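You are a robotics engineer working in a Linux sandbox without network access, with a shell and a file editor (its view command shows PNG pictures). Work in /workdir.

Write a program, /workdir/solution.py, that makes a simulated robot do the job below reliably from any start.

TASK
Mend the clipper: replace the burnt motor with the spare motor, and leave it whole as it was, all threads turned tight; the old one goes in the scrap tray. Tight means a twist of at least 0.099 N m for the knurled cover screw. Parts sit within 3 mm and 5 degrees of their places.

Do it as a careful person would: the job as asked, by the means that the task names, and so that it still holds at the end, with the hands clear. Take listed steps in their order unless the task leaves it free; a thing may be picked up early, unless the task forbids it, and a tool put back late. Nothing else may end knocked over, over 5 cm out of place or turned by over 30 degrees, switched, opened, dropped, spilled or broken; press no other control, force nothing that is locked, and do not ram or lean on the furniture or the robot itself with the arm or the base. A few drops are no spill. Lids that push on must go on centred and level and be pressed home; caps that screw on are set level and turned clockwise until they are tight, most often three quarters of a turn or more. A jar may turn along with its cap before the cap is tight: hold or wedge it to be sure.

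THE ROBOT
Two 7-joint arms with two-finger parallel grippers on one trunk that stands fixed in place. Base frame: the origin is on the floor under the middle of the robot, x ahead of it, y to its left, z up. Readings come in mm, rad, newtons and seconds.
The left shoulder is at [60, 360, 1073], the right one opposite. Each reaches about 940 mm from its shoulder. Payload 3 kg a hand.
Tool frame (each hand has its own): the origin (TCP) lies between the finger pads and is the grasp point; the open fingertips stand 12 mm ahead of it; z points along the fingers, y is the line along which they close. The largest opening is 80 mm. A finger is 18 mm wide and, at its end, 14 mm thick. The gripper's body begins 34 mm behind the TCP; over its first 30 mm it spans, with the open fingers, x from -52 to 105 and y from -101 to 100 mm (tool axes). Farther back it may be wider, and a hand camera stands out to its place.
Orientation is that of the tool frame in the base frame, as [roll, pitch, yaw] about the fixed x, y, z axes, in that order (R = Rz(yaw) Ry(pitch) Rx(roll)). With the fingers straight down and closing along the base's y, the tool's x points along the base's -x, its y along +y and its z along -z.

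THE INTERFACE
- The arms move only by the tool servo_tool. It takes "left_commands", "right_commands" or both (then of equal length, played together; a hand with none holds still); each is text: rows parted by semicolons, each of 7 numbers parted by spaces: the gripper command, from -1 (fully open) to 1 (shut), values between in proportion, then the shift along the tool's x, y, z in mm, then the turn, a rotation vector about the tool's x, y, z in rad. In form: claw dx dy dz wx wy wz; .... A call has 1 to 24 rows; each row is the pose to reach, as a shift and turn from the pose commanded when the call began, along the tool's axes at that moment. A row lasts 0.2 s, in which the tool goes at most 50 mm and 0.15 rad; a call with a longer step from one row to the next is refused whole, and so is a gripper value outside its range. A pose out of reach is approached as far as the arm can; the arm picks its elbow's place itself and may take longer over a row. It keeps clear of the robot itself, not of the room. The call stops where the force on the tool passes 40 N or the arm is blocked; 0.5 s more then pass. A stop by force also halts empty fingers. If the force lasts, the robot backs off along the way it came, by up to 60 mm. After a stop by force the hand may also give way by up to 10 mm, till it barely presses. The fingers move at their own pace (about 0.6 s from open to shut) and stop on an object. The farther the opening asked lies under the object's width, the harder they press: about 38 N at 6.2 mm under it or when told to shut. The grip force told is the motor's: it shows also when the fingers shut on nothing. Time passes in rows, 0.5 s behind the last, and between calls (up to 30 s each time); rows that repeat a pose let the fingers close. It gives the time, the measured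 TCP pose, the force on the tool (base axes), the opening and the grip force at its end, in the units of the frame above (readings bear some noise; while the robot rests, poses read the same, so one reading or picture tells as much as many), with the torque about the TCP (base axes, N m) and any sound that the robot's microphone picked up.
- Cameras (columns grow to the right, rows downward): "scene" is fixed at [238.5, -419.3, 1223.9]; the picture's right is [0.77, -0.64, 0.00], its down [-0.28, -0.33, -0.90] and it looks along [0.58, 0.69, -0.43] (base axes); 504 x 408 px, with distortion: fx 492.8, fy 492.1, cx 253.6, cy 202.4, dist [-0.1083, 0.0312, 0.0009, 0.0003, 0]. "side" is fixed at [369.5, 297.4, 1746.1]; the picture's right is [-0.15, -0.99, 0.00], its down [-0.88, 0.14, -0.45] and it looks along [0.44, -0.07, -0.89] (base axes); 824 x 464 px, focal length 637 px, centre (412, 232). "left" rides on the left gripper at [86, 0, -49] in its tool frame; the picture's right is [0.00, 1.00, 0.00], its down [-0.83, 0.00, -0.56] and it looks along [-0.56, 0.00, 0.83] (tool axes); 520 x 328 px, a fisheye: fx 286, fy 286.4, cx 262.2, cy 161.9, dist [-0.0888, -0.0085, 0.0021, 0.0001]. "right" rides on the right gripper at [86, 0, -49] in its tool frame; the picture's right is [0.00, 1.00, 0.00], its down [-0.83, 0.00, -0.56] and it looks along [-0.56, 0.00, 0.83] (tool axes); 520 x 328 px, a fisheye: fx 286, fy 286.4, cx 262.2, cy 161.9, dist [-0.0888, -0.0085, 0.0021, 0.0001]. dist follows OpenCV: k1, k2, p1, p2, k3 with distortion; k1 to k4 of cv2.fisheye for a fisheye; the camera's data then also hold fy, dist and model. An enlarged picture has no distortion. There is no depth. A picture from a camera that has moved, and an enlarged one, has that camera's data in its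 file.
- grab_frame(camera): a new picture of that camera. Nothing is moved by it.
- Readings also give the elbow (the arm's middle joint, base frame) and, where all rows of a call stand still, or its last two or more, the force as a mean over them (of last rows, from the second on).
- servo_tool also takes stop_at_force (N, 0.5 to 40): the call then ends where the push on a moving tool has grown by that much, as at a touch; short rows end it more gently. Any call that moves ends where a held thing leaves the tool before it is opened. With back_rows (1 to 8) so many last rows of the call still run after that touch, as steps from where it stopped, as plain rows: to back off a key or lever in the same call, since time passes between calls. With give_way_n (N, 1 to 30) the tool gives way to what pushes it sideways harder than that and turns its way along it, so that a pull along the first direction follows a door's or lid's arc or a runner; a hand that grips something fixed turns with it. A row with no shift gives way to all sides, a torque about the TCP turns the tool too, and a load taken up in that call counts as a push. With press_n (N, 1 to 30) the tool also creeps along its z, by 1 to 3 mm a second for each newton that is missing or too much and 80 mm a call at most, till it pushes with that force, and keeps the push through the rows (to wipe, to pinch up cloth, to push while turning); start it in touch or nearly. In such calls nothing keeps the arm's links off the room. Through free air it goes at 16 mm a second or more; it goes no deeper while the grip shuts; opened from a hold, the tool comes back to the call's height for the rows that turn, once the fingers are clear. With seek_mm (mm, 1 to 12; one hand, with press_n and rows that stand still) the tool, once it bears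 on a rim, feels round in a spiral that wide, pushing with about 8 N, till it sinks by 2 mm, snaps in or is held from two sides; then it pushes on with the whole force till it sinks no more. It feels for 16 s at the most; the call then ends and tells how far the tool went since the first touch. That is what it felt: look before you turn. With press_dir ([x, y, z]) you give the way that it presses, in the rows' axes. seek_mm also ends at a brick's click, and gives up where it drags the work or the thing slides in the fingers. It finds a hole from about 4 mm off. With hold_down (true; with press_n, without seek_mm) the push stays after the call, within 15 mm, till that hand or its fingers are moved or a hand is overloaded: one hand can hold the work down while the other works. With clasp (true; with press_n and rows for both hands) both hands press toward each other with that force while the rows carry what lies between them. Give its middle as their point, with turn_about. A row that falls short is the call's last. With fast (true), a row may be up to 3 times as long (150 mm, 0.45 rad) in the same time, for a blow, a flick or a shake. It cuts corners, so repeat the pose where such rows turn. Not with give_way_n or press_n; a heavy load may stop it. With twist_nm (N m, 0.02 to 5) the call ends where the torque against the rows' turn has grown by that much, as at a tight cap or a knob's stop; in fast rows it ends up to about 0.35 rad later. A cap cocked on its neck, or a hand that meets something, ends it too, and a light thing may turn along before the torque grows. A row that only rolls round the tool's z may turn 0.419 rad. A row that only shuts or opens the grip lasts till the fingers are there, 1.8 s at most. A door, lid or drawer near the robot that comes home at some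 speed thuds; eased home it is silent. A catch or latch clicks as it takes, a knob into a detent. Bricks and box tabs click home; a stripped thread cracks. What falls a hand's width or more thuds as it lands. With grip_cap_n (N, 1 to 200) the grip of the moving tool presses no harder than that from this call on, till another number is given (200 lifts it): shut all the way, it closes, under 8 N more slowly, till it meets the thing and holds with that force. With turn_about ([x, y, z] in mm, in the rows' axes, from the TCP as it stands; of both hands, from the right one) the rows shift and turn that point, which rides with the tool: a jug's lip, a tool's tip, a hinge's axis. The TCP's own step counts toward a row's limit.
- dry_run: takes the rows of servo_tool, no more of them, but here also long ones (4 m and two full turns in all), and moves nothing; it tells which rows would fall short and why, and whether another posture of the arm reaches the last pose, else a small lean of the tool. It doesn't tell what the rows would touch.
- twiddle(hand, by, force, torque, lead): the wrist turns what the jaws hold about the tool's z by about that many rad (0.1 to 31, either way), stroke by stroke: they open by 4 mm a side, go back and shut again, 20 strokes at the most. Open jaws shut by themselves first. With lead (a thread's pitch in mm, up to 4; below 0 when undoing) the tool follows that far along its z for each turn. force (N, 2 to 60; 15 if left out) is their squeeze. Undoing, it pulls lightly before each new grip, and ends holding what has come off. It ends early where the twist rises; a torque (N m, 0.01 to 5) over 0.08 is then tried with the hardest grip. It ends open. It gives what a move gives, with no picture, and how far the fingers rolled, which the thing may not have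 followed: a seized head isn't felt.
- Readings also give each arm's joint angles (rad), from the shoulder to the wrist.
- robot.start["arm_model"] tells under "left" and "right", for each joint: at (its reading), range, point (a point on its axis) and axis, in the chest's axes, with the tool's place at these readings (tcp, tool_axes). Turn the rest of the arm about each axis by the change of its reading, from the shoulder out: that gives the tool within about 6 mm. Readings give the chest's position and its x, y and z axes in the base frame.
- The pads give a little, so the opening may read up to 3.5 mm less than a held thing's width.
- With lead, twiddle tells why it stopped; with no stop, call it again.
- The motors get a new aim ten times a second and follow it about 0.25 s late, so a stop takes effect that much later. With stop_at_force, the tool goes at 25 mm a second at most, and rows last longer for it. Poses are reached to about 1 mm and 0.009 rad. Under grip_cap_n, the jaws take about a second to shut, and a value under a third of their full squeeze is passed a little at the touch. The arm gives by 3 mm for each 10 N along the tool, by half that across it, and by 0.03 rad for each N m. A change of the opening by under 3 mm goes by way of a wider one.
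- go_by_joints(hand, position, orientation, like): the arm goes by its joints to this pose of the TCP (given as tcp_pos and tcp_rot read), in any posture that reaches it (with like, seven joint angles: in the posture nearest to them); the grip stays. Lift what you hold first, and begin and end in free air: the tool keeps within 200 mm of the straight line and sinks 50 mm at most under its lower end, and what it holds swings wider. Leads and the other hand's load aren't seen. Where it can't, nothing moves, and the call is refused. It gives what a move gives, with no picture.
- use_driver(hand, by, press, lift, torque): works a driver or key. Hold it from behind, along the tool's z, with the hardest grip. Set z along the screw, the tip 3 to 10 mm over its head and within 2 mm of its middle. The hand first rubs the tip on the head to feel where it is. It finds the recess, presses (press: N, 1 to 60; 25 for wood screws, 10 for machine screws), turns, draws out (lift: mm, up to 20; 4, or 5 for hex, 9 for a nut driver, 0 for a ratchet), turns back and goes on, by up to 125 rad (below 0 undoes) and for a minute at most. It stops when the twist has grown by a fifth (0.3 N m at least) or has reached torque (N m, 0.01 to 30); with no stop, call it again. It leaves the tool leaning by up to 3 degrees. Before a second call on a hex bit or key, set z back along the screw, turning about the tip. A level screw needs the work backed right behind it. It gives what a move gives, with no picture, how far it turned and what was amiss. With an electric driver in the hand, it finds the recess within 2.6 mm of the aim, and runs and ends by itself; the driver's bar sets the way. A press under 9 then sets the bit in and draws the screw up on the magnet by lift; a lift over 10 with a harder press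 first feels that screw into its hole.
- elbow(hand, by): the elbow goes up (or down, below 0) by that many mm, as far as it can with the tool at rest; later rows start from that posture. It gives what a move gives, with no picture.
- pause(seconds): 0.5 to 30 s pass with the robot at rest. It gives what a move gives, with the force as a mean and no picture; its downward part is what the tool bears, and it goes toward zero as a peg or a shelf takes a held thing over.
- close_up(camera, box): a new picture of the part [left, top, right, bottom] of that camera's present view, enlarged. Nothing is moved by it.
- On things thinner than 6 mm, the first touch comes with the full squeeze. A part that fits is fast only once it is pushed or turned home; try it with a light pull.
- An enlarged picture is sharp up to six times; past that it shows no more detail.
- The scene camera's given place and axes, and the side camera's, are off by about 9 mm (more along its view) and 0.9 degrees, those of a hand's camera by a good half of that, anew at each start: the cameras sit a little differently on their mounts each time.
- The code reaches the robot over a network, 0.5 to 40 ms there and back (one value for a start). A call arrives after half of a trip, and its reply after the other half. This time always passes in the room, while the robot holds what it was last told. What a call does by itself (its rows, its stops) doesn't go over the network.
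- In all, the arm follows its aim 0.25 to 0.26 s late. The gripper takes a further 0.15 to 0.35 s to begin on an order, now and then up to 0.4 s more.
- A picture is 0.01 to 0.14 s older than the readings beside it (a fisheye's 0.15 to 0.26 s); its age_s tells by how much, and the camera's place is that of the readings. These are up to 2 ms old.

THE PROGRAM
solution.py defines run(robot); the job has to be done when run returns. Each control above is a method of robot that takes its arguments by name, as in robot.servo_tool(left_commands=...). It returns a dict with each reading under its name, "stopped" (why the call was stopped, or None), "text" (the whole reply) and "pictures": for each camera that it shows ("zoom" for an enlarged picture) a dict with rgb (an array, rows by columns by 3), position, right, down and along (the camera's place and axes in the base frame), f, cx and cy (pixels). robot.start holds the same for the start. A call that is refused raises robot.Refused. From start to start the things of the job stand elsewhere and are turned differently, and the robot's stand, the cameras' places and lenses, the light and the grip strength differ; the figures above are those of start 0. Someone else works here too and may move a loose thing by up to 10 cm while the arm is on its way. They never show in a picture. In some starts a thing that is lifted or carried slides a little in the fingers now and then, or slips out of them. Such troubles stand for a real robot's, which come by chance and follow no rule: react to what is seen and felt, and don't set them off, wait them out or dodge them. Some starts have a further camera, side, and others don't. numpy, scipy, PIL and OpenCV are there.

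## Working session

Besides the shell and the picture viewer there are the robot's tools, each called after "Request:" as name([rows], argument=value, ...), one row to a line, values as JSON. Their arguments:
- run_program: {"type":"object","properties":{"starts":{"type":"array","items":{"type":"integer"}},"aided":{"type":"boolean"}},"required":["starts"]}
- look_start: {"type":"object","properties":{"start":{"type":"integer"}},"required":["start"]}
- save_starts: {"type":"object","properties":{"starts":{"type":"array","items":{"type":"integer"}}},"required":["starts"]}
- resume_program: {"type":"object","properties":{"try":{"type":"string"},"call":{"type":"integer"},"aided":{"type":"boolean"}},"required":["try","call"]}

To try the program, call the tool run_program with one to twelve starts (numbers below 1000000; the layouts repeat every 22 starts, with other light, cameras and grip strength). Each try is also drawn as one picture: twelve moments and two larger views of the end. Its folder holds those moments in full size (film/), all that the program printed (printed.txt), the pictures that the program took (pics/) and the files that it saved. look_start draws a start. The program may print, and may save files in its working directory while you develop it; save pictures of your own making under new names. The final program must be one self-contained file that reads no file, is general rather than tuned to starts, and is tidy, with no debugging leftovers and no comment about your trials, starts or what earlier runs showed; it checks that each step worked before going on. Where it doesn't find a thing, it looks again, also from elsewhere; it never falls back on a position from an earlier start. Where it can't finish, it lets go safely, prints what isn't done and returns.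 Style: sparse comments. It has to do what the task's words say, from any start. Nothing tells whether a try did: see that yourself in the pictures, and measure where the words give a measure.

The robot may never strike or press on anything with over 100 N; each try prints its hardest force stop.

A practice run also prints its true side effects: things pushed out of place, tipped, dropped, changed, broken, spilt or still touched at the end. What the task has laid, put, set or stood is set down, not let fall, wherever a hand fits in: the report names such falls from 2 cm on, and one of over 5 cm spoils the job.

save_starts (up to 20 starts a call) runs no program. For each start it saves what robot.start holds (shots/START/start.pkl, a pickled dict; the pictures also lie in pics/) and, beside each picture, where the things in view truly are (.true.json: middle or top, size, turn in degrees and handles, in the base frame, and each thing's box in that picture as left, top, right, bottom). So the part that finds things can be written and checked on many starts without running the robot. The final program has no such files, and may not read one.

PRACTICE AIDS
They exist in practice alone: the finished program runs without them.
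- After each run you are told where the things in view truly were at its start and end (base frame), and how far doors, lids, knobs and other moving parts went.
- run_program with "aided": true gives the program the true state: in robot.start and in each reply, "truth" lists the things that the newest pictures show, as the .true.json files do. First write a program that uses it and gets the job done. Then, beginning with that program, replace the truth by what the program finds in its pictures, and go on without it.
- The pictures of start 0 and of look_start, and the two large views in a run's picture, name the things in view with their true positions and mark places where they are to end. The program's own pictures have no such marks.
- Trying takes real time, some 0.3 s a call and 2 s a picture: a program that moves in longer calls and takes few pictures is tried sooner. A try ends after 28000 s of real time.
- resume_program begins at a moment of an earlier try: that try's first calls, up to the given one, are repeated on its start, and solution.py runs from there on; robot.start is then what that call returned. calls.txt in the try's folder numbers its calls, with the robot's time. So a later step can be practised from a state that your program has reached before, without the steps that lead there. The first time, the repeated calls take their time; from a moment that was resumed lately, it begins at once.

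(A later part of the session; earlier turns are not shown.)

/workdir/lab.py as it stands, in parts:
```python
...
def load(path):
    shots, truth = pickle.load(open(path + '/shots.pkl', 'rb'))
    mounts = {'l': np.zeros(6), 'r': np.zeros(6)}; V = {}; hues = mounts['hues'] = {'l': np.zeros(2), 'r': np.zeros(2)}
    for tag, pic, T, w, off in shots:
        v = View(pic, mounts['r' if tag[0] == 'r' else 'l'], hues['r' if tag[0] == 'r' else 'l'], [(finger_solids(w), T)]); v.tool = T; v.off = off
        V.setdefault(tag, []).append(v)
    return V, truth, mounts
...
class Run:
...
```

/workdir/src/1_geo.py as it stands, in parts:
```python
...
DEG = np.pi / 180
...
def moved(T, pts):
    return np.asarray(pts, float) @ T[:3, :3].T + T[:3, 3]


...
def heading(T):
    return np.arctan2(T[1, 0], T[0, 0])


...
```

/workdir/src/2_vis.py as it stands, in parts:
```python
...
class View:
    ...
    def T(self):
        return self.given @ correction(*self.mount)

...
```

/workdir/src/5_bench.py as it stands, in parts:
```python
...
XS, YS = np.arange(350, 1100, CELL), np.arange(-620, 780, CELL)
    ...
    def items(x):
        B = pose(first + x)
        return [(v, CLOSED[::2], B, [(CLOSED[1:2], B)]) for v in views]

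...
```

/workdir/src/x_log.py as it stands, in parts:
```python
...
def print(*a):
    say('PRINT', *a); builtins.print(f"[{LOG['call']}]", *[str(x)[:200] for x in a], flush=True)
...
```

```bash
cd /workdir; sed -n 341,660p src/6_job.py; cat src/x_log.py src/x_move.py src/x_drop.py
```

```text
                    return
                way, (arm, grasp, grip, goal) = self.next_carry(part, place, detour)
                if not arm.part:
                    self.pick(arm, part, grasp, grip)
                self.put(arm, goal, way)
                if way == place:
                    return
                detour += AWKWARD
            except Misfit as setback:
                print(f'{part.name}: {setback}')
                detour = -1000
            except Setback as setback:
                print(f'{part.name}: {setback}')
            if detour < 0 and not self.holder:
                detour = 2 * AWKWARD
                if place == self.seat:
                    self.inspect()
        raise Stuck(f'the {part.name} could not be put in its place')

    # Taking and leaving

    def check_hold(self, arm):
        if arm.part and arm.width < arm.grip.width - 7:
            part, arm.part = arm.part, None
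            self.bench.poses[part] = arm.pose @ inv(arm.grasp)
            arm.jaws(60)
            self.hunt(part)
            raise Setback('it slipped from the fingers')

    def check_grasp(self, arm):
        """Sees how far the part has slid down in the fingers, and tells whether it is seen."""
        part = arm.part
        view = arm.photo(moved(self.where(part), part.middle), part.size / 2 + 18)
        view.hidden_by.pop()
        self.check_hold(arm)
        T = self.where(part)
        score, seen = match([view], part.solids, [shifted(T, -Z * 4)], 9, 1, (), (Z,), ())
        if score > 0.4 and gap(seen, T)[0] > 1.6:
            arm.grasp = inv(seen) @ arm.pose
        return score > 0.4

    def back_off(self, arm, part, T, why):
        """Gives up a grasp at the tool pose T and looks at the part afresh."""
        self.spoilt.append(T)
        arm.go(arm.aim @ frame(-Z * HOVER))
        self.hunt(part)
        raise Setback(why)

    def take_hold(self, arm, part, grip):
        """Shuts the fingers on the part; its pose in the hand follows from the readings."""
        arm.jaws(0)
        if not grip.width - 5.5 < arm.width < grip.width + 2.5:
            arm.jaws(grip.width + grip.play)
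            self.back_off(arm, part, arm.pose, 'the fingers did not close on it as they should')
        arm.part, arm.grasp, arm.grip = part, inv(self.bench.poses.pop(part)) @ arm.pose, grip

    def pick(self, arm, part, grasp, grip):
        bench, fitted = self.bench, self.bench.fitted(part)
        was = bench.poses[part]
        arm.opening = max(grip.width + grip.play, 36)
        self.travel(arm, was @ grasp @ frame(-Z * HOVER))
        if not bench.recheck(arm.photo(moved(was, part.middle), part.size / 2 + 25), part, 5 if fitted else 24):
            self.spoilt.append(was @ grasp)
            self.hunt(part)
            raise Setback('it was not where it had been')
        if gap(was, bench.poses[part])[0] > 8 or (part.turn and gap(was, bench.poses[part])[1] > 0.15):
            raise Setback('it has moved')
        T = bench.poses[part] @ grasp if part.turn else shifted(was @ grasp, (bench.poses[part] - was)[:3, 3])
        arm.opening, above = grip.width + grip.play, T @ frame(-Z * 24)
        arm.go(above)
        arm.settle(above, min(grip.play / 12, 1))
        if gap(arm.pose, above)[0] > 3:
            self.back_off(arm, part, T, 'the hand does not get to it')
        if not (arm.lower(T @ frame(-Z * 5), 4, 4) or arm.lower(T, 4, 1.3)):
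            arm.settle(T, 0.8)
        elif gap(arm.pose, T)[0] > 3:
            self.back_off(arm, part, T, 'the fingers met something on their way down')
        self.take_hold(arm, part, grip)
        centred = (inv(grasp) @ arm.grasp)[:3, 3] * (1, 0, 1) if part.turn else (inv(T) @ arm.pose)[2, 3] * Z
        arm.grasp = grasp @ frame(centred)
        if fitted:
            self.draw_out(arm)
        arm.rise(20, 7)
        self.check_hold(arm)

    def draw_out(self, arm):
        """Lifts a part off its seat. If it snaps in, a slight twist braces the clipper in its jig."""
        start = arm.aim
        for way in (0, 1, -1, 1, -1)[arm.part is CLAMP:]:
            for _ in range(6 * abs(way)):
                arm.go(frame(arm.aim[:3, 3], rot(Z * way * 0.015) @ arm.aim[:3, :3]))
                if abs(arm.read('moment')[2]) > 0.5:
                    break
            arm.rise(8, 0.7 if way else 2)
            arm.go(shifted(start, Z * 9))
            if arm.load() < LIFTED_CLIPPER:
                return
            arm.go(start, 2)
        self.let_go(arm)
        raise Setback('it does not come off the clipper')

    def let_go(self, arm):
        self.bench.poses[arm.part], arm.part = self.where(arm.part), None
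        arm.jaws(arm.grip.width + arm.grip.play)
        arm.go(arm.aim @ frame(-Z * HOVER), 15)

    def height(self, arm, goal):
        """How far the held part is above its goal."""
        return (moved(self.where(arm.part), arm.part.middle) - moved(goal, arm.part.middle))[2]

    def insert(self, arm, goal):
        part = arm.part
        seated = 1.8 if part is SCREW else 2.4
        for offset in TRIALS[:3 if part is SCREW else None]:
            T = goal @ frame((*offset, 0)) @ arm.grasp
            above = shifted(T, Z * (14 if part is COVER else 11))
            arm.go(above, 5)
            arm.settle(above, 0.5)
            arm.lower(shifted(T, -Z * 6))
            self.check_hold(arm)
            if part is SCREW and self.height(arm, goal) > seated:
                arm.seek()
            elif part is not SCREW and self.height(arm, goal) < 3:
                arm.lower(shifted(arm.aim, -Z * 5), 6, 1)
            self.check_hold(arm)
            if self.height(arm, goal) > seated:
                self.check_grasp(arm)
            if self.height(arm, goal) < seated:
                return
            arm.rise(above[2, 3] - arm.aim[2, 3], 4)
        arm.rise(20)
        raise (Setback if part is SCREW else Misfit)('it does not go down into its place')

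    def set_down(self, arm, goal):
        arm.lower(shifted(goal, Z * 10) @ arm.grasp, 4, 4) or arm.lower(shifted(goal, -Z * 8) @ arm.grasp)
        self.check_hold(arm)
        allowed = 5 if self.height(arm, goal) < 5 or self.check_grasp(arm) else 11
        if self.height(arm, goal) > allowed:
            self.spoilt += [goal @ arm.grasp] * 3
            arm.rise(35)
            for other, T in list(self.bench.poses.items()):
                if not self.bench.fitted(other) and gap(T, goal)[0] < 130 + (other.size + arm.part.size) / 2:
                    self.confirm(other)
            raise Setback('something is in its way')

    def put(self, arm, goal, place):
        bench, part, snug = self.bench, arm.part, place in (self.seat, self.stand)
        self.travel(arm, shifted(goal, Z * 30) @ arm.grasp)
        if gap(arm.pose, shifted(goal, Z * 30) @ arm.grasp)[0] > 8:
            self.spoilt.append(goal @ arm.grasp)
            raise Setback('the hand does not get to its place')
        if place == self.tray:
            was = bench.poses[TRAY]
            if not bench.recheck(arm.photo(was[:3, 3], 85), TRAY):
                self.hunt(TRAY)
                raise Setback('the tray was not where it had been')
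            if gap(was, bench.poses[TRAY])[0] > 4 or gap(was, bench.poses[TRAY])[1] > 0.1:
                raise Setback('the tray has moved')
        if snug:
            self.check_grasp(arm)
            self.insert(arm, goal)
        else:
            self.set_down(arm, goal)
        self.let_go(arm)
        bench.poses[part] = goal = shifted(goal, -Z * MOTOR_GAP * (snug and part is SPARE))
        view = arm.photo(moved(goal, part.middle), part.size / 2 + 25)
        if tilt(goal) > 0.01 or not bench.recheck(view, part, 6 if snug else 16):
            self.hunt(part)
            raise Setback('it has to be taken again')
        off, turn = gap(goal, bench.poses[part])
        if place == self.seat and (off > 2.8 or part.turn and turn > 4 * DEG):
            raise Setback('it does not sit in its place')

    # The screw

    def over_screw(self):
        """Sets the open fingers round the screw's head. Returns the grip point and the free range of yaw."""
        bench, arm = self.bench, self.left
        p = moved(bench.poses[SCREW], SCREW.grips[0].point)
        yaws = np.arange(-150, 111, 5) * DEG
        room = np.array([bench.clearance(moved(tool(p, yaw), HAND_POINTS), [SCREW]) if arm.reaches(tool(p, yaw)) else -99
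                         for yaw in yaws])
        _, i, n = max((min(room[i:i + n + 1].min(), 15) + n / 2 - abs(yaws[i + n // 2]), i, n)
                      for n in range(12, 29, 2) for i in range(len(yaws) - n))
        if room[i:i + n + 1].min() < 0:
            raise Stuck('the hand has no room to turn the screw')
        arm.opening = 32
        self.travel(arm, tool(p + Z * HOVER, yaws[i + n // 2]))
        if not bench.recheck(arm.photo(p - Z * 10, 30), SCREW, 6):
            raise Setback('the screw is not seen in the cover')
        p = moved(bench.poses[SCREW], SCREW.grips[0].point)
        T = tool(p, yaws[i + n // 2])
        arm.go(shifted(T, Z * 15))
        arm.settle(shifted(T, Z * 15), 0.8)
        if arm.lower(T, 4, 4) and gap(arm.pose, T)[0] > 3:
            self.back_off(arm, SCREW, T, 'the fingers met something on their way down to the screw')
        return p, yaws[i], yaws[i + n]

    def leave_screw(self):
        self.left.jaws(32)
        self.left.rise(HOVER)

    def stroke(self, p, start, end, opening, **options):
        """Rolls the open hand to start, grips and turns toward end along the thread. Returns the angle turned."""
        arm = self.left

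        def roll(opening, a, b, rise, **options):
            first, n = arm.aim, int(abs(b - a) / 0.38) + 1
            rows = [shifted(first, Z * rise * k / n) @ frame(R=rot(-Z * (b - a) * k / n)) for k in range(n + 1)]
            return arm.play([(opening, T) for T in rows], **options)

        roll(26, arm.split(arm.aim)[1], start, 0)
        if gap(arm.pose, tool(p, start))[0] > 0.9:
            arm.settle(tool(p, start), 0.7)
        why = roll(opening, start, end, (end - start) / (2 * np.pi) * PITCH, **options)
        if not 11 < arm.width < 18:
            self.leave_screw()
            raise Setback("the screw's head is not between the fingers")
        return arm.split(arm.pose)[1] - start, why

    def unscrew(self):
        arm = self.left
        p, low, high = self.over_screw()
        turns, enough = 0.0, THREAD / PITCH + 0.4
        while turns < 12:
            angle, _ = self.stroke(p + Z * min(turns * PITCH, THREAD), low, high, 0)
            turns += max(angle, 0.3) / (2 * np.pi)
            if turns > enough:
                start = arm.aim
                arm.rise(4, 2)
                if arm.load() < LIFTED_CLIPPER:
                    self.bench.poses[SCREW] = frame(arm.pose[:3, 3] - SCREW.grips[0].point)
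                    self.take_hold(arm, SCREW, SCREW.grips[0])
                    arm.rise(20, 7)
                    return
                arm.go(start, 2)
                enough = turns + 0.7
        self.leave_screw()
        raise Stuck('the screw does not come out')

    def tighten(self):
        arm = self.left
        p, low, high = self.over_screw()
        turns, proofs = 0.0, 0
        while turns < 10 and proofs < 2:
            here = p - Z * min(turns * PITCH, THREAD)
            if not proofs:
                angle, why = self.stroke(here, high, low, 11, twist_nm=0.06)
                turns += max(-angle, 0.3) / (2 * np.pi)
            if proofs or why and turns > 4:
                arm.jaws(26)
                arm.go(tool(here, high))
                arm.settle(tool(here, high), 0.6)
                arm.reply = self.robot.twiddle(hand=arm.side, by=1.0, force=30, torque=TIGHT, lead=PITCH)
                arm.aim, arm.opening = arm.pose, 26
                proofs = proofs + 1 if 'torque' in (arm.reply['stopped'] or '') else 0
        self.leave_screw()
        if proofs < 2:
            raise Stuck('the screw does not come tight')

    # The steps

    def take_off_cover(self):
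        self.bring(COVER, self.mat)
        for part in (BURNT, YOKE, CLAMP):
            self.bench.poses[part] = self.bench.poses[BODY] @ frame(SEATS[part])

    def check_scrap(self):
        self.confirm(TRAY)
        self.confirm(BURNT)
        self.bring(BURNT, self.tray)

    def steps(self):
        def carry(part, place):
            return functools.partial(self.bring, part, place)

        steps = [('find the parts', self.survey),
                 ('undo the screw', self.unscrew),
                 ('put the screw in its stand', carry(SCREW, self.stand)),
                 ('take off the cover', self.take_off_cover),
                 ('look into the clipper', self.inspect),
                 ('take out the clamp', carry(CLAMP, self.mat)),
                 ('take out the yoke', carry(YOKE, self.mat)),
                 ('put the burnt motor in the scrap tray', carry(BURNT, self.tray))]
        for part in (SPARE, YOKE, CLAMP, COVER):
            steps += [(f'find the seat of the {part.name}', self.inspect), (f'fit the {part.name}', carry(part, self.seat))]
        return steps + [('set the screw in', carry(SCREW, self.seat)), ('tighten the screw', self.tighten),
                        ('see that the burnt motor is in the scrap tray', self.check_scrap)]

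    def clear_hands(self):
        """Sets down what is still held and parks both hands."""
        if self.holder:
            self.holder.lower(shifted(self.holder.pose, -Z * 300), 3, 4)
            self.let_go(self.holder)
        for arm in self.arms:
            self.park(arm)


def run(robot):
    job = Job(robot)
    steps, setbacks = job.steps(), 0
    while steps:
        try:
            steps[0][1]()
            steps, setbacks = steps[1:], 0
        except (Setback, Stuck, robot.Refused) as trouble:
            print(f'{steps[0][0]}: {trouble}')
            setbacks += 1
            if isinstance(trouble, Stuck) or setbacks > 2:
                break
    try:
        job.clear_hands()
    except (Setback, Stuck, robot.Refused) as trouble:
        print(f'park the hands: {trouble}')
    print('Not done: ' + '; '.join(name for name, _ in steps) if steps else 'The clipper is mended.')


# ---- development logging ----
import pickle, time, sys, os, traceback
np.set_printoptions(precision=2, suppress=True, linewidth=170)
LOG = dict(call=0, t=0.0, truth={}, n=0, job=None)
PARTS = (SCREW, COVER, CLAMP, YOKE, BURNT, SPARE, STAND, TRAY, BODY)
TRUE_NAME = {SCREW: 'knurled cover screw', COVER: 'clipper cover', CLAMP: 'motor clamp', YOKE: 'drive yoke', BURNT: 'burnt motor', SPARE: 'spare motor', STAND: 'screw stand', TRAY: 'scrap tray', BODY: 'hair clipper body'}
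import builtins
def say(*a):
    with open('log.txt', 'a') as f: builtins.print(f"[{LOG['call']:4d} {LOG['t']:4.0f}]", *a, file=f)
def print(*a):
    say('PRINT', *a); builtins.print(f"[{LOG['call']}]", *[str(x)[:200] for x in a], flush=True)
class Proxy:
    def __init__(s, robot):
        s._r, s.start, s.Refused = robot, robot.start, robot.Refused
    def __getattr__(s, name):
        def call(**kw):
            r = getattr(s._r, name)(**kw)
            LOG['call'] += 1; LOG['t'] = r.get('time_s', LOG['t'])
            if r.get('pictures'): LOG['truth'] = {t['name']: t for t in r.get('truth', [])}
            side = 'right' if 'right_commands' in kw or kw.get('hand') == 'right' else 'left'
            if r.get('stopped') or r.get('heard'):
                say('   !', side, np.array(r[side + '_tcp_pos']), 'w', r[side + '_gripper_width'], (r.get('stopped') or '')[:110], '| heard ' + str(r['heard']) if r.get('heard') else '', r.get('fingers rolled', ''))
            for line in r.get('text', '').split('\n'):
                if 'short' in line or 'out of reach' in line: say('   ?', line[:200])
            return r
        return call
def true_text(part):
    t = LOG['truth'].get(TRUE_NAME[part])
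    return f"true {t.get('centre', t.get('top'))} {t.get('yaw')} tilt {t.get('tilt')}" if t else ''
_match, _calibrate, _photo, _load = match, calibrate, Arm.photo, Arm.load
def match(views, solids, poses, span, step, others=(), *a, **kw):
    t0 = time.process_time(); view = views[-1]
    score, T = _match(views, solids, poses, span, step, others, *a, **kw)
    part = next((p for p in PARTS if p.solids is solids), None)
    if part:
        d = (moved(T, part.middle) - moved(poses[0], part.middle))
        say(f"   see {sys._getframe(1).f_code.co_name} {part.name} {score:.2f} at {moved(T, part.middle + X * (0.6 if part is BODY else 0))} yaw {heading(T) / DEG:.1f} tilt {tilt(T) / DEG:.1f} {true_text(part)} ({time.process_time() - t0:.1f}s) pic {view.call}")
        name = lambda s: next((p.name for p in PARTS if p.solids is s), None)
        with open('matches.pkl', 'ab') as f:
            pickle.dump(dict(call=view.call, calls=[v.call for v in views], a=a, part=part.name, poses=poses[:20], span=span, step=step, others=[(name(s), P) for s, P in others], kw=kw, score=score, T=T, who=sys._getframe(1).f_code.co_name, truth=LOG['truth'].get(TRUE_NAME[part])), f)
    return score, T
def calibrate(views, T, loose):
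    score, T = _calibrate(views, T, loose)
    say(f'   cal {len(views)} {score:.2f} {T[:3, 3]} {heading(T) / DEG:.1f} mount {views[0].mount} {true_text(BODY)}')
    return score, T
def photo(self, p=None, half=None):
    v = _photo(self, p, half); v.call = LOG['call']
    with open('views.pkl', 'ab') as f:
        pickle.dump(dict(call=v.call, side=self.side, pic={k: x for k, x in v.pic.items() if k != 'rgb'}, mount=self.mount.copy(), hue=self.mat_hue.copy(), width=self.width, pose=self.pose, truth=LOG['truth'], held=(self.part.name, self.grasp) if self.part else None), f)
    return v
def load(self):
    w = _load(self); say(f'   load {w:.2f}'); return w
Arm.photo, Arm.load = photo, load
_identify = Bench.identify
def identify(self, views, part, p, any_angle):
    with open('finds.pkl', 'ab') as f:
        pickle.dump(dict(calls=[v.call for v in views], part=part.name, p=p, any_angle=any_angle, z=self.z, poses={q.name: T for q, T in self.poses.items()}, truth=LOG['truth'].get(TRUE_NAME[part])), f)
    return _identify(self, views, part, p, any_angle)
Bench.identify = identify
_spots = Bench.coloured_spots
def coloured_spots(self, views, part, p, reach):
    lo, hi = p - reach, p + reach
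    r = _spots(self, views, part, p, reach); say('   spots', *r, true_text(part), [v.call for v in views])
    with open('spots.pkl', 'ab') as f:
        pickle.dump(dict(calls=[v.call for v in views], part=part.name, lo=lo, hi=hi, poses={q.name: T for q, T in LOG['job'].bench.poses.items()}, truth=LOG['truth'].get(TRUE_NAME[part])), f)
    return r
Bench.coloured_spots = coloured_spots
_label = label_up
def label_up(views, T):
    r = _label(views, T); say('   label', 'kept' if r is T else 'FLIPPED', f'tilt {tilt(r) / DEG:.0f}', true_text(SPARE)); return r
_refit = Bench.refit_clipper
def refit(self, views):
    ok = _refit(self, views); T = self.poses[BODY]; say('   refit', ok, T[:3, 3], f'{heading(T) / DEG:.1f}', true_text(BODY), [v.call for v in views]); return ok
Bench.refit_clipper = refit
def traced(name, text):
    inner = getattr(Job, name)
    def outer(self, *a, **k):
        LOG['job'] = self
        if text: say(name, text(self, *a, **k))
        t0 = time.process_time(); g0 = a[0].grasp if name == 'check_grasp' else None
        r = inner(self, *a, **k)
        if name == 'plan':
            if r[0]:
                q = r[0]; T = q[3] @ q[1]; lean, yaw, _ = q[0].split(T)
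                say(f'plan {a[0].name} {r[1]:.0f}: {q[0].side} grasp {q[1][:3, 3]} lean {norm(lean) / DEG:.0f} yaw {yaw / DEG:.0f} goal {q[3][:3, 3]} {heading(q[3]) / DEG:.0f} spare {q[0].spare_reach(T):.0f} hand {self.bench.clearance(moved(T, HAND_POINTS), [a[0]]):.0f} ({time.process_time() - t0:.1f}s)')
            else: say('plan', a[0].name, 'none', f'({time.process_time() - t0:.1f}s)')
        if name == 'over_screw': say('   arc', r[0], round(r[1] / DEG), round(r[2] / DEG))
        if name == 'check_grasp' and a[0].part and a[0].grasp is not g0: say('   slid; grasp now', a[0].grasp[:3, 3], 'w', a[0].width)
        if name == 'feel_mat': say('   mat felt', r, 'seen', self.bench.z, 'at', self.left.pose[:3, 3])
        if name == 'take_hold': say('   holds w', a[0].width, 'grip', a[0].read('gripper_force'), 'at', a[0].pose[:3, 3])
        if name == 'survey':
            for (box,), C in self.bench.card: say('   card', moved(C, [0, box[0][1], 0]), moved(C, [0, box[1][1], 0]))
            pickle.dump((self.bench.z, {p.name: T for p, T in self.bench.poses.items()}, self.bench.card, self.bench.mat), open('bench.pkl', 'wb'))
        return r
    setattr(Job, name, outer)
for n in ('plan', 'over_screw', 'take_hold', 'survey', 'check_grasp', 'feel_mat'): traced(n, None)
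traced('hunt', lambda s, p, *a, **k: p.name); traced('pick', lambda s, a, p, *r: f'{a.side} {p.name}'); traced('put', lambda s, a, g, pl: f'{a.part.name} {pl.__name__} tcp {(g @ a.grasp)[:3, 3]}')
traced('unscrew', lambda s: ''); traced('tighten', lambda s: '')
_run = run
def run(robot):
    try: _run(Proxy(robot))
    except Exception: say(traceback.format_exc()); builtins.print('CRASH', traceback.format_exc()[-400:])
    say('end')


# ---- practice harness: wrong beliefs about loose things, and one small part let fall ----
_steps, _put = Job.steps, Job.put
def disturb(self, part):
    b = self.bench; T = b.poses[part]; room = b.room(part)
    for _ in range(300):
        a = self.rng.uniform(0, 6.3); d = self.rng.uniform(30, 100) * np.array([np.cos(a), np.sin(a), 0])
        P = nudged(T, [*d, 0, 0, self.rng.uniform(-15, 15)], part.middle)
        if room[cells(moved(P, part.skin))].min() > 8 or part in (TRAY, SPARE) and b.clearance(moved(P, part.skin) + Z * 15, [part]) > 5: break
    b.poses[part] = P; say('DISTURB', part.name, d)
def move_steps(self):
    steps = _steps(self); self.rng = np.random.default_rng(int(abs(self.left.pose[0, 3]) * 1000))
    self.victim = (YOKE, CLAMP, SCREW, COVER)[self.rng.integers(4)]; self.skip = self.rng.integers(2)
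    D = lambda part: (f'disturb {part.name}', functools.partial(disturb, self, part))
    return steps[:1] + [D(TRAY)] + steps[1:4] + [D(COVER)] + steps[4:6] + [D(CLAMP)] + steps[6:7] + [D(YOKE), D(SPARE)] + steps[7:]
def move_put(self, arm, goal, place):
    if arm.part is self.victim:
        self.skip -= 1
        if self.skip < 0:
            self.victim = None; part = arm.part; A, B = arm.pose, shifted(goal, Z * 30) @ arm.grasp
            G = arm.line(A, B, 5); G = G[int(self.rng.uniform(0.1, 0.9) * len(G))]
            while self.margin(arm, [G], 20) < 14: G = shifted(G, Z * 3)
            self.travel(arm, G); say('DROP', part.name, (inv(self.bench.poses[BODY]) @ self.where(part))[:3, 3])
            arm.jaws(70); arm.jaws(0)
            try: self.check_hold(arm)
            finally:
                if part in self.bench.poses: say('FOUND', moved(self.bench.poses[part], part.middle), f'{heading(self.bench.poses[part]) / DEG:.0f} {tilt(self.bench.poses[part]) / DEG:.0f}', true_text(part))
    return _put(self, arm, goal, place)
Job.steps, Job.put = move_steps, move_put


# ---- practice harness: lets motors fall on purpose ----
def drop_trial(self, part, rng, over):
    bench = self.bench; self.spoilt = []
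    for attempt in range(14):
        try:
            if part not in bench.poses and not self.holder: self.hunt(part)
            if self.holder is self.left: break
            way, (arm, grasp, grip, goal) = self.next_carry(part, self.seat if part is SPARE else self.between, 20 + 40 * attempt)
            if not arm.part: self.pick(arm, part, grasp, grip)
            if arm is self.left and tilt(self.where(part)) < 0.1 and (part is BURNT or way == self.seat): break
            self.put(arm, goal, way)
        except Setback as e: print('H', part.name, e)
    else: raise Stuck('harness gave up')
    arm, body = self.left, bench.poses[BODY]
    for _ in range(200):
        if over == 'seat': G = body @ flat(rng.uniform(-3, 6), rng.uniform(-6, 6), rng.uniform(30, 60), rng.uniform(-0.2, 0.2))
        elif over == 'clipper': G = body @ flat(rng.uniform(-10, 110), rng.uniform(-35, 35), rng.uniform(40, 62), rng.uniform(-0.7, 0.7))
        else: G = bench.poses[TRAY] @ flat(rng.uniform(-60, 60), rng.uniform(-50, 50), rng.uniform(36, 60), rng.uniform(-3, 3))
        if arm.reaches(G @ arm.grasp) and arm.spare_reach(G @ arm.grasp) > 10 and self.margin(arm, [G @ arm.grasp]) > 4: break
    else: G = body @ flat(0, 0, 50)
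    self.travel(arm, G @ arm.grasp); arm.rest()
    say('DROP', part.name, over, (inv(body) @ G)[:3, 3])
    arm.jaws(50); arm.jaws(0)
    try: self.check_hold(arm)
    except Setback: say('FOUND', moved(bench.poses[part], part.middle), f'{heading(bench.poses[part]) / DEG:.0f} {tilt(bench.poses[part]) / DEG:.0f}', true_text(part))
def drop_steps(self):
    import functools
    steps = _steps(self); rng = np.random.default_rng(int(abs(self.left.pose[0, 3]) * 1000))
    T = lambda part, over: (f'drop {part.name}', functools.partial(drop_trial, self, part, rng, over))
    return steps[:8] + [T(SPARE, 'seat'), T(SPARE, 'clipper')] + steps[8:]
_steps = Job.steps; Job.steps = drop_steps
```

```bash
cd /workdir; cat lab.py; cat lg; ls runs | grep -c .; ls runs/032_start38; grep -n "!" runs/032_start38/log.txt | tail -32 | cut -c1-200 | head -12; grep -n "DISTURB" -A12 runs/032_start38/log.txt | tail -42 | cut -c1-220
```

```text
import pickle, glob, sys, time
sys.path.insert(0,'/workdir')
for f in sorted(glob.glob('/workdir/src/[0-9]_*.py')): exec(compile(open(f).read(), f, 'exec'))
from dev import *
def load(path):
    shots, truth = pickle.load(open(path + '/shots.pkl', 'rb'))
    mounts = {'l': np.zeros(6), 'r': np.zeros(6)}; V = {}; hues = mounts['hues'] = {'l': np.zeros(2), 'r': np.zeros(2)}
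    for tag, pic, T, w, off in shots:
        v = View(pic, mounts['r' if tag[0] == 'r' else 'l'], hues['r' if tag[0] == 'r' else 'l'], [(finger_solids(w), T)]); v.tool = T; v.off = off
        V.setdefault(tag, []).append(v)
    return V, truth, mounts
import os
PARTS = {p.name: p for p in (SCREW, COVER, CLAMP, YOKE, BURNT, SPARE, STAND, TRAY, BODY)}
TRUE_NAME = {SCREW: 'knurled cover screw', COVER: 'clipper cover', CLAMP: 'motor clamp', YOKE: 'drive yoke', BURNT: 'burnt motor', SPARE: 'spare motor', STAND: 'screw stand', TRAY: 'scrap tray', BODY: 'hair clipper body'}
def unpickle(f):
    out = []
    with open(f, 'rb') as h:
        while True:
            try: out.append(pickle.load(h))
            except EOFError: return out
class Run:
    def __init__(s, run, start):
        s.dir = f'/workdir/runs/{run:03d}_start{start}'
        s.views = {v['call']: v for v in unpickle(s.dir + '/views.pkl')}
        fs = sorted((f for f in glob.glob(s.dir + '/pics/*.png') if not os.path.basename(f).startswith('000')), key=lambda f: int(os.path.basename(f).split('_')[0]))
        s.files = dict(zip(s.views, fs[-len(s.views):]))
        s.matches = unpickle(s.dir + '/matches.pkl')
    def view(s, call):
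        v = s.views[call]; f = s.files[call]
        pic = dict(v['pic'], rgb=cv2.imread(f)[:, :, ::-1].copy())
        w = View(pic, v['mount'].copy(), v['hue'], [(finger_solids(v['width']), v['pose'])]); w.tool = v['pose']; w.info = v
        return w
def recal(R):
    cs = [c for c in R.views if c < 27 and R.files[c].endswith('zoom.png') and R.views[c]['side'] == 'left'][:6]
    mount = R.views[[c for c in R.views if c > cs[-1]][0]]['mount'].copy(); old = mount.copy()
    V = [R.view(c) for c in cs]
    for v in V: v.mount = mount
    s, body = calibrate(V, pickle.load(open(R.dir + '/bench.pkl', 'rb'))[1]['clipper'], True)
    print('recal', round(s, 2), old, '->', mount, body[:3, 3])
    return mount, body
#!/bin/sh
# lg run start from to : compact log
sed -e 's/stopped in row [0-9]* (\(left\|right\) hand): the force on the tool changed.*asked[^|]*/touch /; s/stopped in row [0-9]* (\(left\|right\) hand): //; s/  */ /g; s/\[ /[/g; s/ \]/]/g; s/ ([0-9.]*s)//' /workdir/runs/$1_start$2/log.txt | awk -v a=${3:-0} -v b=${4:-99999} '{n=substr($1,2)+0} n>=a && n<=b' | cut -c1-${5:-190}
88
bench.pkl
calls.txt
film
film.png
finds.pkl
log.txt
matches.pkl
pics
printed.txt
solution.py
spots.pkl
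views.pkl
72:[ 264  578]    ! left [500.9 325.6 759.5] w 44.9 stopped in row 8 (left hand): the force on the tool changed by as much as was asked; the commanded pose now li  
81:[ 283  604]    ! left [588.8 104.3 778.3] w 34.0  | heard pop 
82:[ 287  608]    ! left [589.2 105.3 778.6] w 34.0  | heard snap 
83:[ 288  611]    ! left [589.3 104.9 785. ] w 34.0  | heard pop 
86:[ 294  622]    ! left [561.8 340.6 766.2] w 34.0 stopped in row 8 (left hand): the force on the tool changed by as much as was asked; the commanded pose now li  
95:[ 312  648]    ! left [499.4 249.7 791.8] w 25.3 stopped in row 3 (left hand): the force on the tool changed by as much as was asked; the commanded pose now li  
112:[ 357  816]    ! left [502.1 191.3 769.3] w 25.3 stopped in row 5 (left hand): the force on the tool changed by as much as was asked; the commanded pose now li  
130:[ 397  884]    ! left [ 549.4 -217.2  786.6] w 0.0 stopped in row 5 (left hand): the held thing left the tool; the commanded pose is now the measured one  
166:[ 473 1171]    ! left [757.   47.9 855.5] w 41.5 stopped in row 14 (left hand): the force on the tool passed its limit at 40 N (the readings are from after the  
169:[ 480 1185]    ! left [758.   48.  854.3] w 41.5 stopped in row 14 (left hand): the force on the tool passed its limit at 40 N (the readings are from after the  
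172:[ 487 1199]    ! left [757.6  46.9 855.1] w 41.5 stopped in row 14 (left hand): the force on the tool passed its limit at 40 N (the readings are from after the  
175:[ 494 1212]    ! left [757.4  45.8 857.9] w 41.5 stopped in row 14 (left hand): the force on the tool passed its limit at 40 N (the readings are from after the  
74:[ 268  582] DISTURB cover [-20.55  56.7    0.  ]
75-[ 274  592]    see refit_clipper clipper 0.71 at [590.53 118.61 768.46] yaw -90.1 tilt 0.0 true [590.0, 105.0, 768.0] -90.0 tilt 0 (0.1s) pic 271
76-[ 274  592]    refit True [589.45 104.11 742.27] -90.4 true [590.0, 105.0, 768.0] -90.0 tilt 0 [271, 274]
77-[ 274  592] plan clamp 7: left grasp [ 0.   0.  24.5] lean 0 yaw -90 goal [560.   340.   742.27] -90 spare 290 hand 13 (1.4s)
78-[ 274  592] pick left clamp
79-[ 277  597]    see recheck clamp 0.88 at [589.46 104.75 770.12] yaw -90.5 tilt 0.0 true [590.0, 104.0, 770.0] -90.0 tilt 0 (0.1s) pic 277
80-[ 282  603]    holds w 34.0 grip 45.1 at [589.4 104.8 778.4]
81-[ 283  604]    ! left [588.8 104.3 778.3] w 34.0  | heard pop 
82-[ 287  608]    ! left [589.2 105.3 778.6] w 34.0  | heard snap 
83-[ 288  611]    ! left [589.3 104.9 785. ] w 34.0  | heard pop 
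84-[ 290  614]    load 0.11
85-[ 291  615] put clamp mat tcp [560.   340.05 766.4 ]
86-[ 294  622]    ! left [561.8 340.6 766.2] w 34.0 stopped in row 8 (left hand): the force on the tool changed by as much as was asked; the commanded pose now li  
--
88:[ 298  626] DISTURB clamp [ 3.89 88.66  0.  ]
89-[ 298  626] plan yoke 6: left grasp [ 0.   0.  22.5] lean 0 yaw -90 goal [500.   250.   742.27] -90 spare 335 hand 28 (0.9s)
90-[ 298  626] pick left yoke
91-[ 301  632]    see recheck yoke 0.78 at [589.72  71.27 766.27] yaw -89.7 tilt 0.0 true [590.0, 71.0, 766.0] -89.0 tilt 0 (0.1s) pic 301
92-[ 306  638]    holds w 25.3 grip 45.5 at [589.9  71.9 776.9]
93-[ 309  642]    load -0.00
94-[ 310  643] put yoke mat tcp [500.   250.63 764.9 ]
95-[ 312  648]    ! left [499.4 249.7 791.8] w 25.3 stopped in row 3 (left hand): the force on the tool changed by as much as was asked; the commanded pose now li  
96-[ 314  649]    see check_grasp yoke 0.75 at [499.55 250.42 780.71] yaw -90.3 tilt 0.4 true [500.0, 250.0, 781.0] -90.0 tilt 1 (0.1s) pic 314
97-[ 318  655]    see recheck screw stand 0.84 at [600.   279.59 750.31] yaw 1.5 tilt 0.0  (0.2s) pic 318
98-[ 321  658]    see recheck screw 0.91 at [600.18 279.55 758.97] yaw 1.0 tilt 0.0 true [601.0, 280.0, 758.0] -170.0 tilt 0 (0.2s) pic 321
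99-[ 324  663]    see recheck cover 0.24 at [498.88 367.72 756.9 ] yaw -92.2 tilt 0.0 true [498.0, 327.0, 757.0] -91.0 tilt 0 (0.2s) pic 324
100-[ 324  663] hunt cover
--
114:[ 361  820] DISTURB yoke [33.43 -4.78  0.  ]
115:[ 361  820] DISTURB spare motor [41.13 74.37  0.  ]
116-[ 361  820] plan burnt motor 11: left grasp [ 0.  0. 21.] lean 0 yaw -87 goal [ 584.49 -184.65  746.27] -87 spare 39 hand 37 (7.0s)
117-[ 361  820] pick left burnt motor
118-[ 364  830]    see recheck burnt motor 0.81 at [588.89  94.84 764.27] yaw -88.8 tilt 0.0 true [589.0, 95.0, 764.0] -89.0 tilt 0 (0.1s) pic 364
119-[ 371  838]    holds w 25.2 grip 44.3 at [588.3 103.7 775.3]
120-[ 374  842]    load 0.37
121-[ 375  843] put burnt motor tray tcp [ 584.49 -184.78  767.3 ]
122-[ 378  849]    see recheck scrap tray 0.37 at [ 564.67 -220.56  753.27] yaw 89.6 tilt 0.0 true [550.0, -225.0, 753.0] -90.0 tilt 0 (0.2s) pic 378
123-[ 378  849] hunt scrap tray
124-[ 384  859]    see identify scrap tray 0.37 at [ 567.19 -215.95  753.27] yaw 179.4 tilt 0.0 true [550.0, -225.0, 753.0] -90.0 tilt 0 (2.2s) pic 384
125-[ 393  876]    see identify scrap tray 0.74 at [ 549.68 -225.95  753.27] yaw 89.7 tilt 0.0 true [550.0, -225.0, 753.0] -90.0 tilt 0 (2.2s) pic 393
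126-[ 393  876] PRINT burnt motor: the tray was not where it had been
127-[ 393  876] plan burnt motor 0: left grasp [ 0.13  0.   21.03] lean 0 yaw -90 goal [ 549.73 -216.95  746.27] -90 spare 38 hand 37 (0.1s)
```

```bash
cd /workdir; ./lg 032 38 396 490 200; grep -n "^4[67][0-9]" runs/032_start38/calls.txt | cut -c1-200 | head -20; cat runs/032_start38/printed.txt | head -20 | cut -c1-300
```

```text
[396 882] see recheck scrap tray 0.57 at [549.16 -224.95 753.27] yaw 89.9 tilt 0.0 true [550.0, -225.0, 753.0] -90.0 tilt 0 pic 396
[397 884] ! left [549.4 -217.2 786.6] w 0.0 the held thing left the tool; the commanded pose is now the measured one 
[398 886] hunt burnt motor
[407 900] see identify burnt motor 0.59 at [522.25 -228.69 759.77] yaw -92.1 tilt 90.0 true [521.0, -228.0, 759.0] -88.0 tilt 112 pic 407
[407 900] spots [519.16 -225.9 767.27] [513.16 -198.9 779.27] [537.16 -204.9 752.27] true [521.0, -228.0, 759.0] -88.0 tilt 112 [404, 407]
[410 913] see identify burnt motor 0.56 at [520.3 -228.2 759.77] yaw -88.2 tilt 90.0 true [521.0, -228.0, 759.0] -88.0 tilt 112 pic 410
[410 913] see tumbled burnt motor 0.70 at [520.41 -228.24 760.04] yaw -88.0 tilt 64.5 true [521.0, -228.0, 759.0] -88.0 tilt 112 pic 410
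[410 913] PRINT burnt motor: it slipped from the fingers
[417 955] see refit_clipper clipper 0.65 at [590.33 117.97 768.46] yaw -90.2 tilt 0.0 true [590.0, 104.0, 768.0] -90.0 tilt 0 pic 414
[417 955] refit True [589.57 103.45 742.27] -90.3 true [590.0, 104.0, 768.0] -90.0 tilt 0 [414, 417]
[417 955] plan spare motor none
[417 955] plan spare motor 37: left grasp [9. -1.04 15.91] lean 10 yaw -0 goal [485.04 4. 742.27] -90 spare 252 hand 43
[417 955] pick left spare motor
[421 977] see recheck spare motor 0.06 at [759.55 166.27 752.27] yaw -8.4 tilt 0.0 true [693.0, 62.0, 752.0] -6.0 tilt 0 pic 421
[421 977] hunt spare motor
[427 988] see identify spare motor 0.08 at [744.02 155.02 752.27] yaw -107.7 tilt 0.0 true [693.0, 62.0, 752.0] -6.0 tilt 0 pic 427
[427 988] label FLIPPED tilt 180 true [693.0, 62.0, 752.0] -6.0 tilt 0
[427 988] spots true [693.0, 62.0, 752.0] -6.0 tilt 0 [424, 427]
[437 1016] see identify spare motor 0.14 at [524.53 -159.13 770.27] yaw -93.3 tilt 90.0 true [693.0, 62.0, 752.0] -6.0 tilt 0 pic 437
[437 1016] label FLIPPED tilt 90 true [693.0, 62.0, 752.0] -6.0 tilt 0
[437 1016] spots [524.53 -162.21 749.27] [500.53 -153.21 779.27] [554.53 -162.21 749.27] true [693.0, 62.0, 752.0] -6.0 tilt 0 [434, 437]
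[444 1041] see identify spare motor 0.16 at [531.27 -180.32 755.77] yaw 0.4 tilt 90.0 true [693.0, 62.0, 752.0] -6.0 tilt 0 pic 444
[444 1041] see tumbled spare motor 0.22 at [529.43 -169.1 736.01] yaw -94.7 tilt 61.7 true [693.0, 62.0, 752.0] -6.0 tilt 0 pic 444
[444 1041] label FLIPPED tilt 90 true [693.0, 62.0, 752.0] -6.0 tilt 0
[450 1082] see identify spare motor 0.78 at [692.95 61.96 752.27] yaw -6.1 tilt 0.0 true [693.0, 62.0, 752.0] -6.0 tilt 0 pic 450
[450 1082] label kept tilt 0 true [693.0, 62.0, 752.0] -6.0 tilt 0
[450 1082] PRINT spare motor: it was not where it had been
[450 1082] plan spare motor 11: left grasp [0. 0. 19.] lean 0 yaw -90 goal [589.57 103.45 756.27] -90 spare 205 hand 23
[450 1082] pick left spare motor
[453 1097] see recheck spare motor 0.09 at [718.08 57.55 752.27] yaw -7.6 tilt 0.0 true [781.0, 47.0, 752.0] -5.0 tilt 0 pic 453
[453 1097] hunt spare motor
[459 1105] see identify spare motor 0.09 at [717.67 50.66 755.77] yaw -176.3 tilt 90.0 true [781.0, 47.0, 752.0] -5.0 tilt 0 pic 459
[459 1105] label kept tilt 90 true [781.0, 47.0, 752.0] -5.0 tilt 0
[459 1105] spots [674.95 31.96 758.27] [719.95 52.96 779.27] true [781.0, 47.0, 752.0] -5.0 tilt 0 [456, 459]
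[466 1129] see identify spare motor 0.06 at [670.8 39.19 755.77] yaw 0.5 tilt 90.0 true [781.0, 47.0, 752.0] -5.0 tilt 0 pic 466
[466 1129] see tumbled spare motor 0.12 at [653.63 48.83 786.9] yaw 68.2 tilt 44.8 true [781.0, 47.0, 752.0] -5.0 tilt 0 pic 466
[466 1129] label FLIPPED tilt 135 true [781.0, 47.0, 752.0] -5.0 tilt 0
[473 1171] ! left [757. 47.9 855.5] w 41.5 the force on the tool passed its limit at 40 N (the readings are from after the 
[473 1171] PRINT spare motor: the left arm was stopped on its way: the force on the tool passed its limit at 40 N (the readings are from after the stop); the commanded pose is now the measured one
[473 1171] hunt spare motor
[480 1185] ! left [758. 48. 854.3] w 41.5 the force on the tool passed its limit at 40 N (the readings are from after the 
[480 1185] PRINT spare motor: the left arm was stopped on its way: the force on the tool passed its limit at 40 N (the readings are from after the stop); the commanded pose is now the measured one
[480 1185] hunt spare motor
[487 1199] ! left [757.6 46.9 855.1] w 41.5 the force on the tool passed its limit at 40 N (the readings are from after the 
[487 1199] PRINT spare motor: the left arm was stopped on its way: the force on the tool passed its limit at 40 N (the readings are from after the stop); the commanded pose is now the measured one
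[487 1199] hunt spare motor
460:460 1118.8 s servo_tool
461:461 1119.8 s pause
462:462 1119.8 s close_up
463:463 1124.7 s servo_tool
464:464 1127.8 s servo_tool
465:465 1128.9 s pause
466:466 1128.9 s close_up
467:467 1162.2 s servo_tool
468:468 1163.3 s pause
469:469 1163.3 s grab_frame
470:470 1166.4 s servo_tool
471:471 1167.5 s pause
472:472 1167.5 s close_up
473:473 1170.8 s servo_tool
474:474 1174.4 s servo_tool
475:475 1175.4 s pause
476:476 1175.5 s grab_frame
477:477 1180.6 s servo_tool
478:478 1181.6 s pause
479:479 1181.6 s close_up
[224] screw: it slipped from the fingers
[353] yoke: something is in its way
[393] burnt motor: the tray was not where it had been
[410] burnt motor: it slipped from the fingers
[450] spare motor: it was not where it had been
[473] spare motor: the left arm was stopped on its way: stopped in row 14 (left hand): the force on the tool passed its limit at 40 N (the readings are from after the stop); the commanded pose is now the me
[480] spare motor: the left arm was stopped on its way: stopped in row 14 (left hand): the force on the tool passed its limit at 40 N (the readings are from after the stop); the commanded pose is now the me
[487] spare motor: the left arm was stopped on its way: stopped in row 14 (left hand): the force on the tool passed its limit at 40 N (the readings are from after the stop); the commanded pose is now the me
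[494] spare motor: the left arm was stopped on its way: stopped in row 14 (left hand): the force on the tool passed its limit at 40 N (the readings are from after the stop); the commanded pose is now the me
[501] spare motor: the left arm was stopped on its way: stopped in row 14 (left hand): the force on the tool passed its limit at 42 N (the readings are from after the stop); the commanded pose is now the me
[508] spare motor: the left arm was stopped on its way: stopped in row 13 (left hand): the force on the tool passed its limit at 40 N (the readings are from after the stop); the commanded pose is now the me
[515] spare motor: the left arm was stopped on its way: stopped in row 13 (left hand): the force on the tool passed its limit at 40 N (the readings are from after the stop); the commanded pose is now the me
[522] spare motor: the left arm was stopped on its way: stopped in row 14 (left hand): the force on the tool passed its limit at 46 N (the readings are from after the stop); the commanded pose is now the me
[529] spare motor: the left arm was stopped on its way: stopped in row 13 (left hand): the force on the tool passed its limit at 40 N (the readings are from after the stop); the commanded pose is now the me
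[536] spare motor: the left arm was stopped on its way: stopped in row 14 (left hand): the force on the tool passed its limit at 42 N (the readings are from after the stop); the commanded pose is now the me
[543] spare motor: the left arm was stopped on its way: stopped in row 14 (left hand): the force on the tool passed its limit at 58 N (the readings are from after the stop); the commanded pose is now the me
[550] spare motor: the left arm was stopped on its way: stopped in row 14 (left hand): the force on the tool passed its limit at 41 N (the readings are from after the stop); the commanded pose is now the me
[557] spare motor: the left arm was stopped on its way: stopped in row 14 (left hand): the force on the tool passed its limit at 40 N (the readings are from after the stop); the commanded pose is now the me
[564] spare motor: the left arm was stopped on its way: stopped in row 14 (left hand): the force on the tool passed its limit at 57 N (the readings are from after the stop); the commanded pose is now the me
[571] spare motor: the left arm was stopped on its way: stopped in row 14 (left hand): the force on the tool passed its limit at 40 N (the readings are from after the stop); the commanded pose is now the me
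```

```bash
cd /workdir; ls shots | head -50; ls shots/16 shots/16/pics 2>/dev/null; cat dev.py | head -40; cat mont.py
```

```text
0
1
10
11
12
13
14
15
16
17
18
19
2
3
4
5
6
7
8
9
shots/16:
pics
start.pkl

shots/16/pics:
000_left.json
000_left.png
000_left.true.json
000_right.json
000_right.png
000_right.true.json
000_scene.json
000_scene.png
000_scene.true.json
000_side.json
000_side.png
000_side.true.json
import json, glob, cv2, numpy as np
np.set_printoptions(precision=2, suppress=True, linewidth=150)
def loadpic(f):
    f = f[:-4] if f.endswith('.png') else f
    pic = json.load(open(f + '.json')); pic['rgb'] = cv2.imread(f + '.png')[:, :, ::-1].copy(); return pic
def draw(items, gain=1.6):
    ims = {}
    for view, solids, T, others in items:
        if id(view) not in ims: ims[id(view)] = np.clip(255 * (view.rgb[:, :, ::-1] / 255.) ** (1 / gain), 0, 255).astype(np.uint8).copy()
        im = ims[id(view)]
        P, uv, n, w = view.contour(solids, T, others)
        for u, k in zip(uv, w):
            cv2.circle(im, (int(u[0] * 16), int(u[1] * 16)), 14, (0, 255, 0) if k > 0.5 else (255, 255, 0), -1, cv2.LINE_AA, 4)
    return list(ims.values())
def sheet(ims, cols=3, w=520, out='/workdir/v/a.png'):
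    ims = [cv2.resize(i, (w, int(w * i.shape[0] / i.shape[1])), interpolation=cv2.INTER_AREA) for i in ims]
    rows = []
    for i in range(0, len(ims), cols):
        r = ims[i:i + cols]; c = np.zeros((max(x.shape[0] for x in r), w * cols, 3), np.uint8)
        for j, x in enumerate(r): c[:x.shape[0], j * w:(j + 1) * w] = x
        rows.append(c)
    cv2.imwrite(out, np.vstack(rows))
OFF0 = np.array([.27, -1.03, 1.6]); M0 = np.array([5.0, 2.95, 6.1, .55, .85, .52])
def pic0(run, n):
    pic = loadpic(f'/workdir/runs/{run:03d}_start0/pics/{n:03d}_zoom'); pic['position'] = np.array(pic['position']) - OFF0; return pic
def SC(*s): return np.diag([*s, 1.])
import sys, cv2, numpy as np
# mont.py out cols width files...
out, cols, w = sys.argv[1], int(sys.argv[2]), int(sys.argv[3])
ims=[]
for f in sys.argv[4:]:
    im=cv2.imread(f); im=cv2.resize(im,(w,int(w*im.shape[0]/im.shape[1])),interpolation=cv2.INTER_AREA if im.shape[1]>w else cv2.INTER_CUBIC)
    cv2.putText(im,f.split('/')[-1][:-4],(3,14),0,0.45,(0,255,255),1); ims.append(im)
rows=[]
for i in range(0,len(ims),cols):
    r=ims[i:i+cols]; h=max(x.shape[0] for x in r)
    c=np.zeros((h,w*cols,3),np.uint8)
    for j,x in enumerate(r): c[:x.shape[0],j*w:(j+1)*w]=x
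    rows.append(c)
cv2.imwrite(out,np.vstack(rows))
```

```bash
cd /workdir; cat > /tmp/t30.py <<'E'
from lab import *
R = Run(32, 38)
for c in (469, 472, 476, 479): 
    v = R.views[c]; print(c, v['pose'][:3,3], v['pose'][:3,2], v['pose'][:3,0], R.files[c])
b = pickle.load(open(R.dir+'/bench.pkl','rb'))
z, poses, card, mat = b
print({k: (T[:3,3].round(), round(heading(T)/DEG)) for k,T in poses.items()})
for (box,), C in card: print('card', moved(C, [0, box[0][1], 0]), moved(C, [0, box[1][1], 0]))
i = np.argwhere(mat); print('mat x', XS[i[:,0].min()], XS[i[:,0].max()], 'y', YS[i[:,1].min()], YS[i[:,1].max()])
cv2.imwrite('v/mat.png', (mat*255).astype(np.uint8)[::-1, ::-1])
E
./py /tmp/t30.py; python3 mont.py v/a.png 2 520 shots/16/pics/000_scene.png shots/16/pics/000_side.png runs/032_start38/pics/$(ls runs/032_start38/pics | grep -v json | grep left | sed -n 2p) v/mat.png; cat shots/16/pics/000_side.true.json | head -c 2500
```

```text
469 [632.8  61.4 908.2] [-0.01  0.01 -1.  ] [-1. -0.  0.] /workdir/runs/032_start38/pics/526_left.png
472 [756.2  45.3 857.5] [ 0. -0. -1.] [-1. -0. -0.] /workdir/runs/032_start38/pics/529_zoom.png
476 [ 523.1  249.3 1084.7] [-0.    0.01 -1.  ] [-1.    0.01  0.  ] /workdir/runs/032_start38/pics/533_left.png
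479 [753.9  46.2 855.7] [-0. -0. -1.] [-1. -0.  0.] /workdir/runs/032_start38/pics/536_zoom.png
{'clipper': (array([590., 105., 742.]), -90), 'cover': (array([590., 120., 763.]), -90), 'screw': (array([590., 134., 780.]), -90), 'screw stand': (array([600., 280., 742.]), 2), 'spare motor': (array([684.,  63., 742.]), -6), 'scrap tray': (array([ 550., -226.,  742.]), 90)}
card [644.   192.93 742.27] [646.36 665.44 742.27]
mat x 420.0 835.0 y -337.5 672.5
{"time_s": 0.0, "things": [{"name": "spare motor", "centre": [693.0, 62.0, 752.0], "size": [56.0, 27.0, 20.0], "yaw": -6.0, "tilt": 0, "foot_top_z": [742.0, 762.0], "box": [427, 302, 444, 328]}, {"name": "clipper cover", "centre": [590.0, 120.0, 778.0], "size": [170.0, 46.0, 30.0], "yaw": -90.0, "tilt": 0, "foot_top_z": [763.0, 792.0], "box": [400, 235, 474, 288]}, {"name": "knurled cover screw", "centre": [590.0, 134.0, 790.0], "size": [16.0, 16.0, 21.0], "yaw": -90.0, "tilt": 0, "foot_top_z": [780.0, 801.0], "box": [440, 254, 447, 261]}, {"name": "scrap tray", "top": [550.0, -225.0, 746.0], "size": [100.0, 80.0], "yaw": -90.0}, {"name": "scrap tray", "centre": [550.0, -225.0, 753.0], "size": [110.0, 90.0, 22.0], "yaw": -90.0, "tilt": 0, "foot_top_z": [742.0, 764.0], "box": [264, 312, 322, 353]}, {"name": "leaflet", "centre": [739.0, 420.0, 875.0], "size": [420.0, 193.0, 265.0], "yaw": -90.0, "tilt": 0, "foot_top_z": [742.0, 1007.0], "box": [484, 172, 738, 339]}, {"name": "hair clipper body", "centre": [590.0, 105.0, 768.0], "size": [199.0, 46.0, 36.0], "yaw": -90.0, "tilt": 0, "foot_top_z": [750.0, 786.0], "box": [387, 261, 459, 296]}]}
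```

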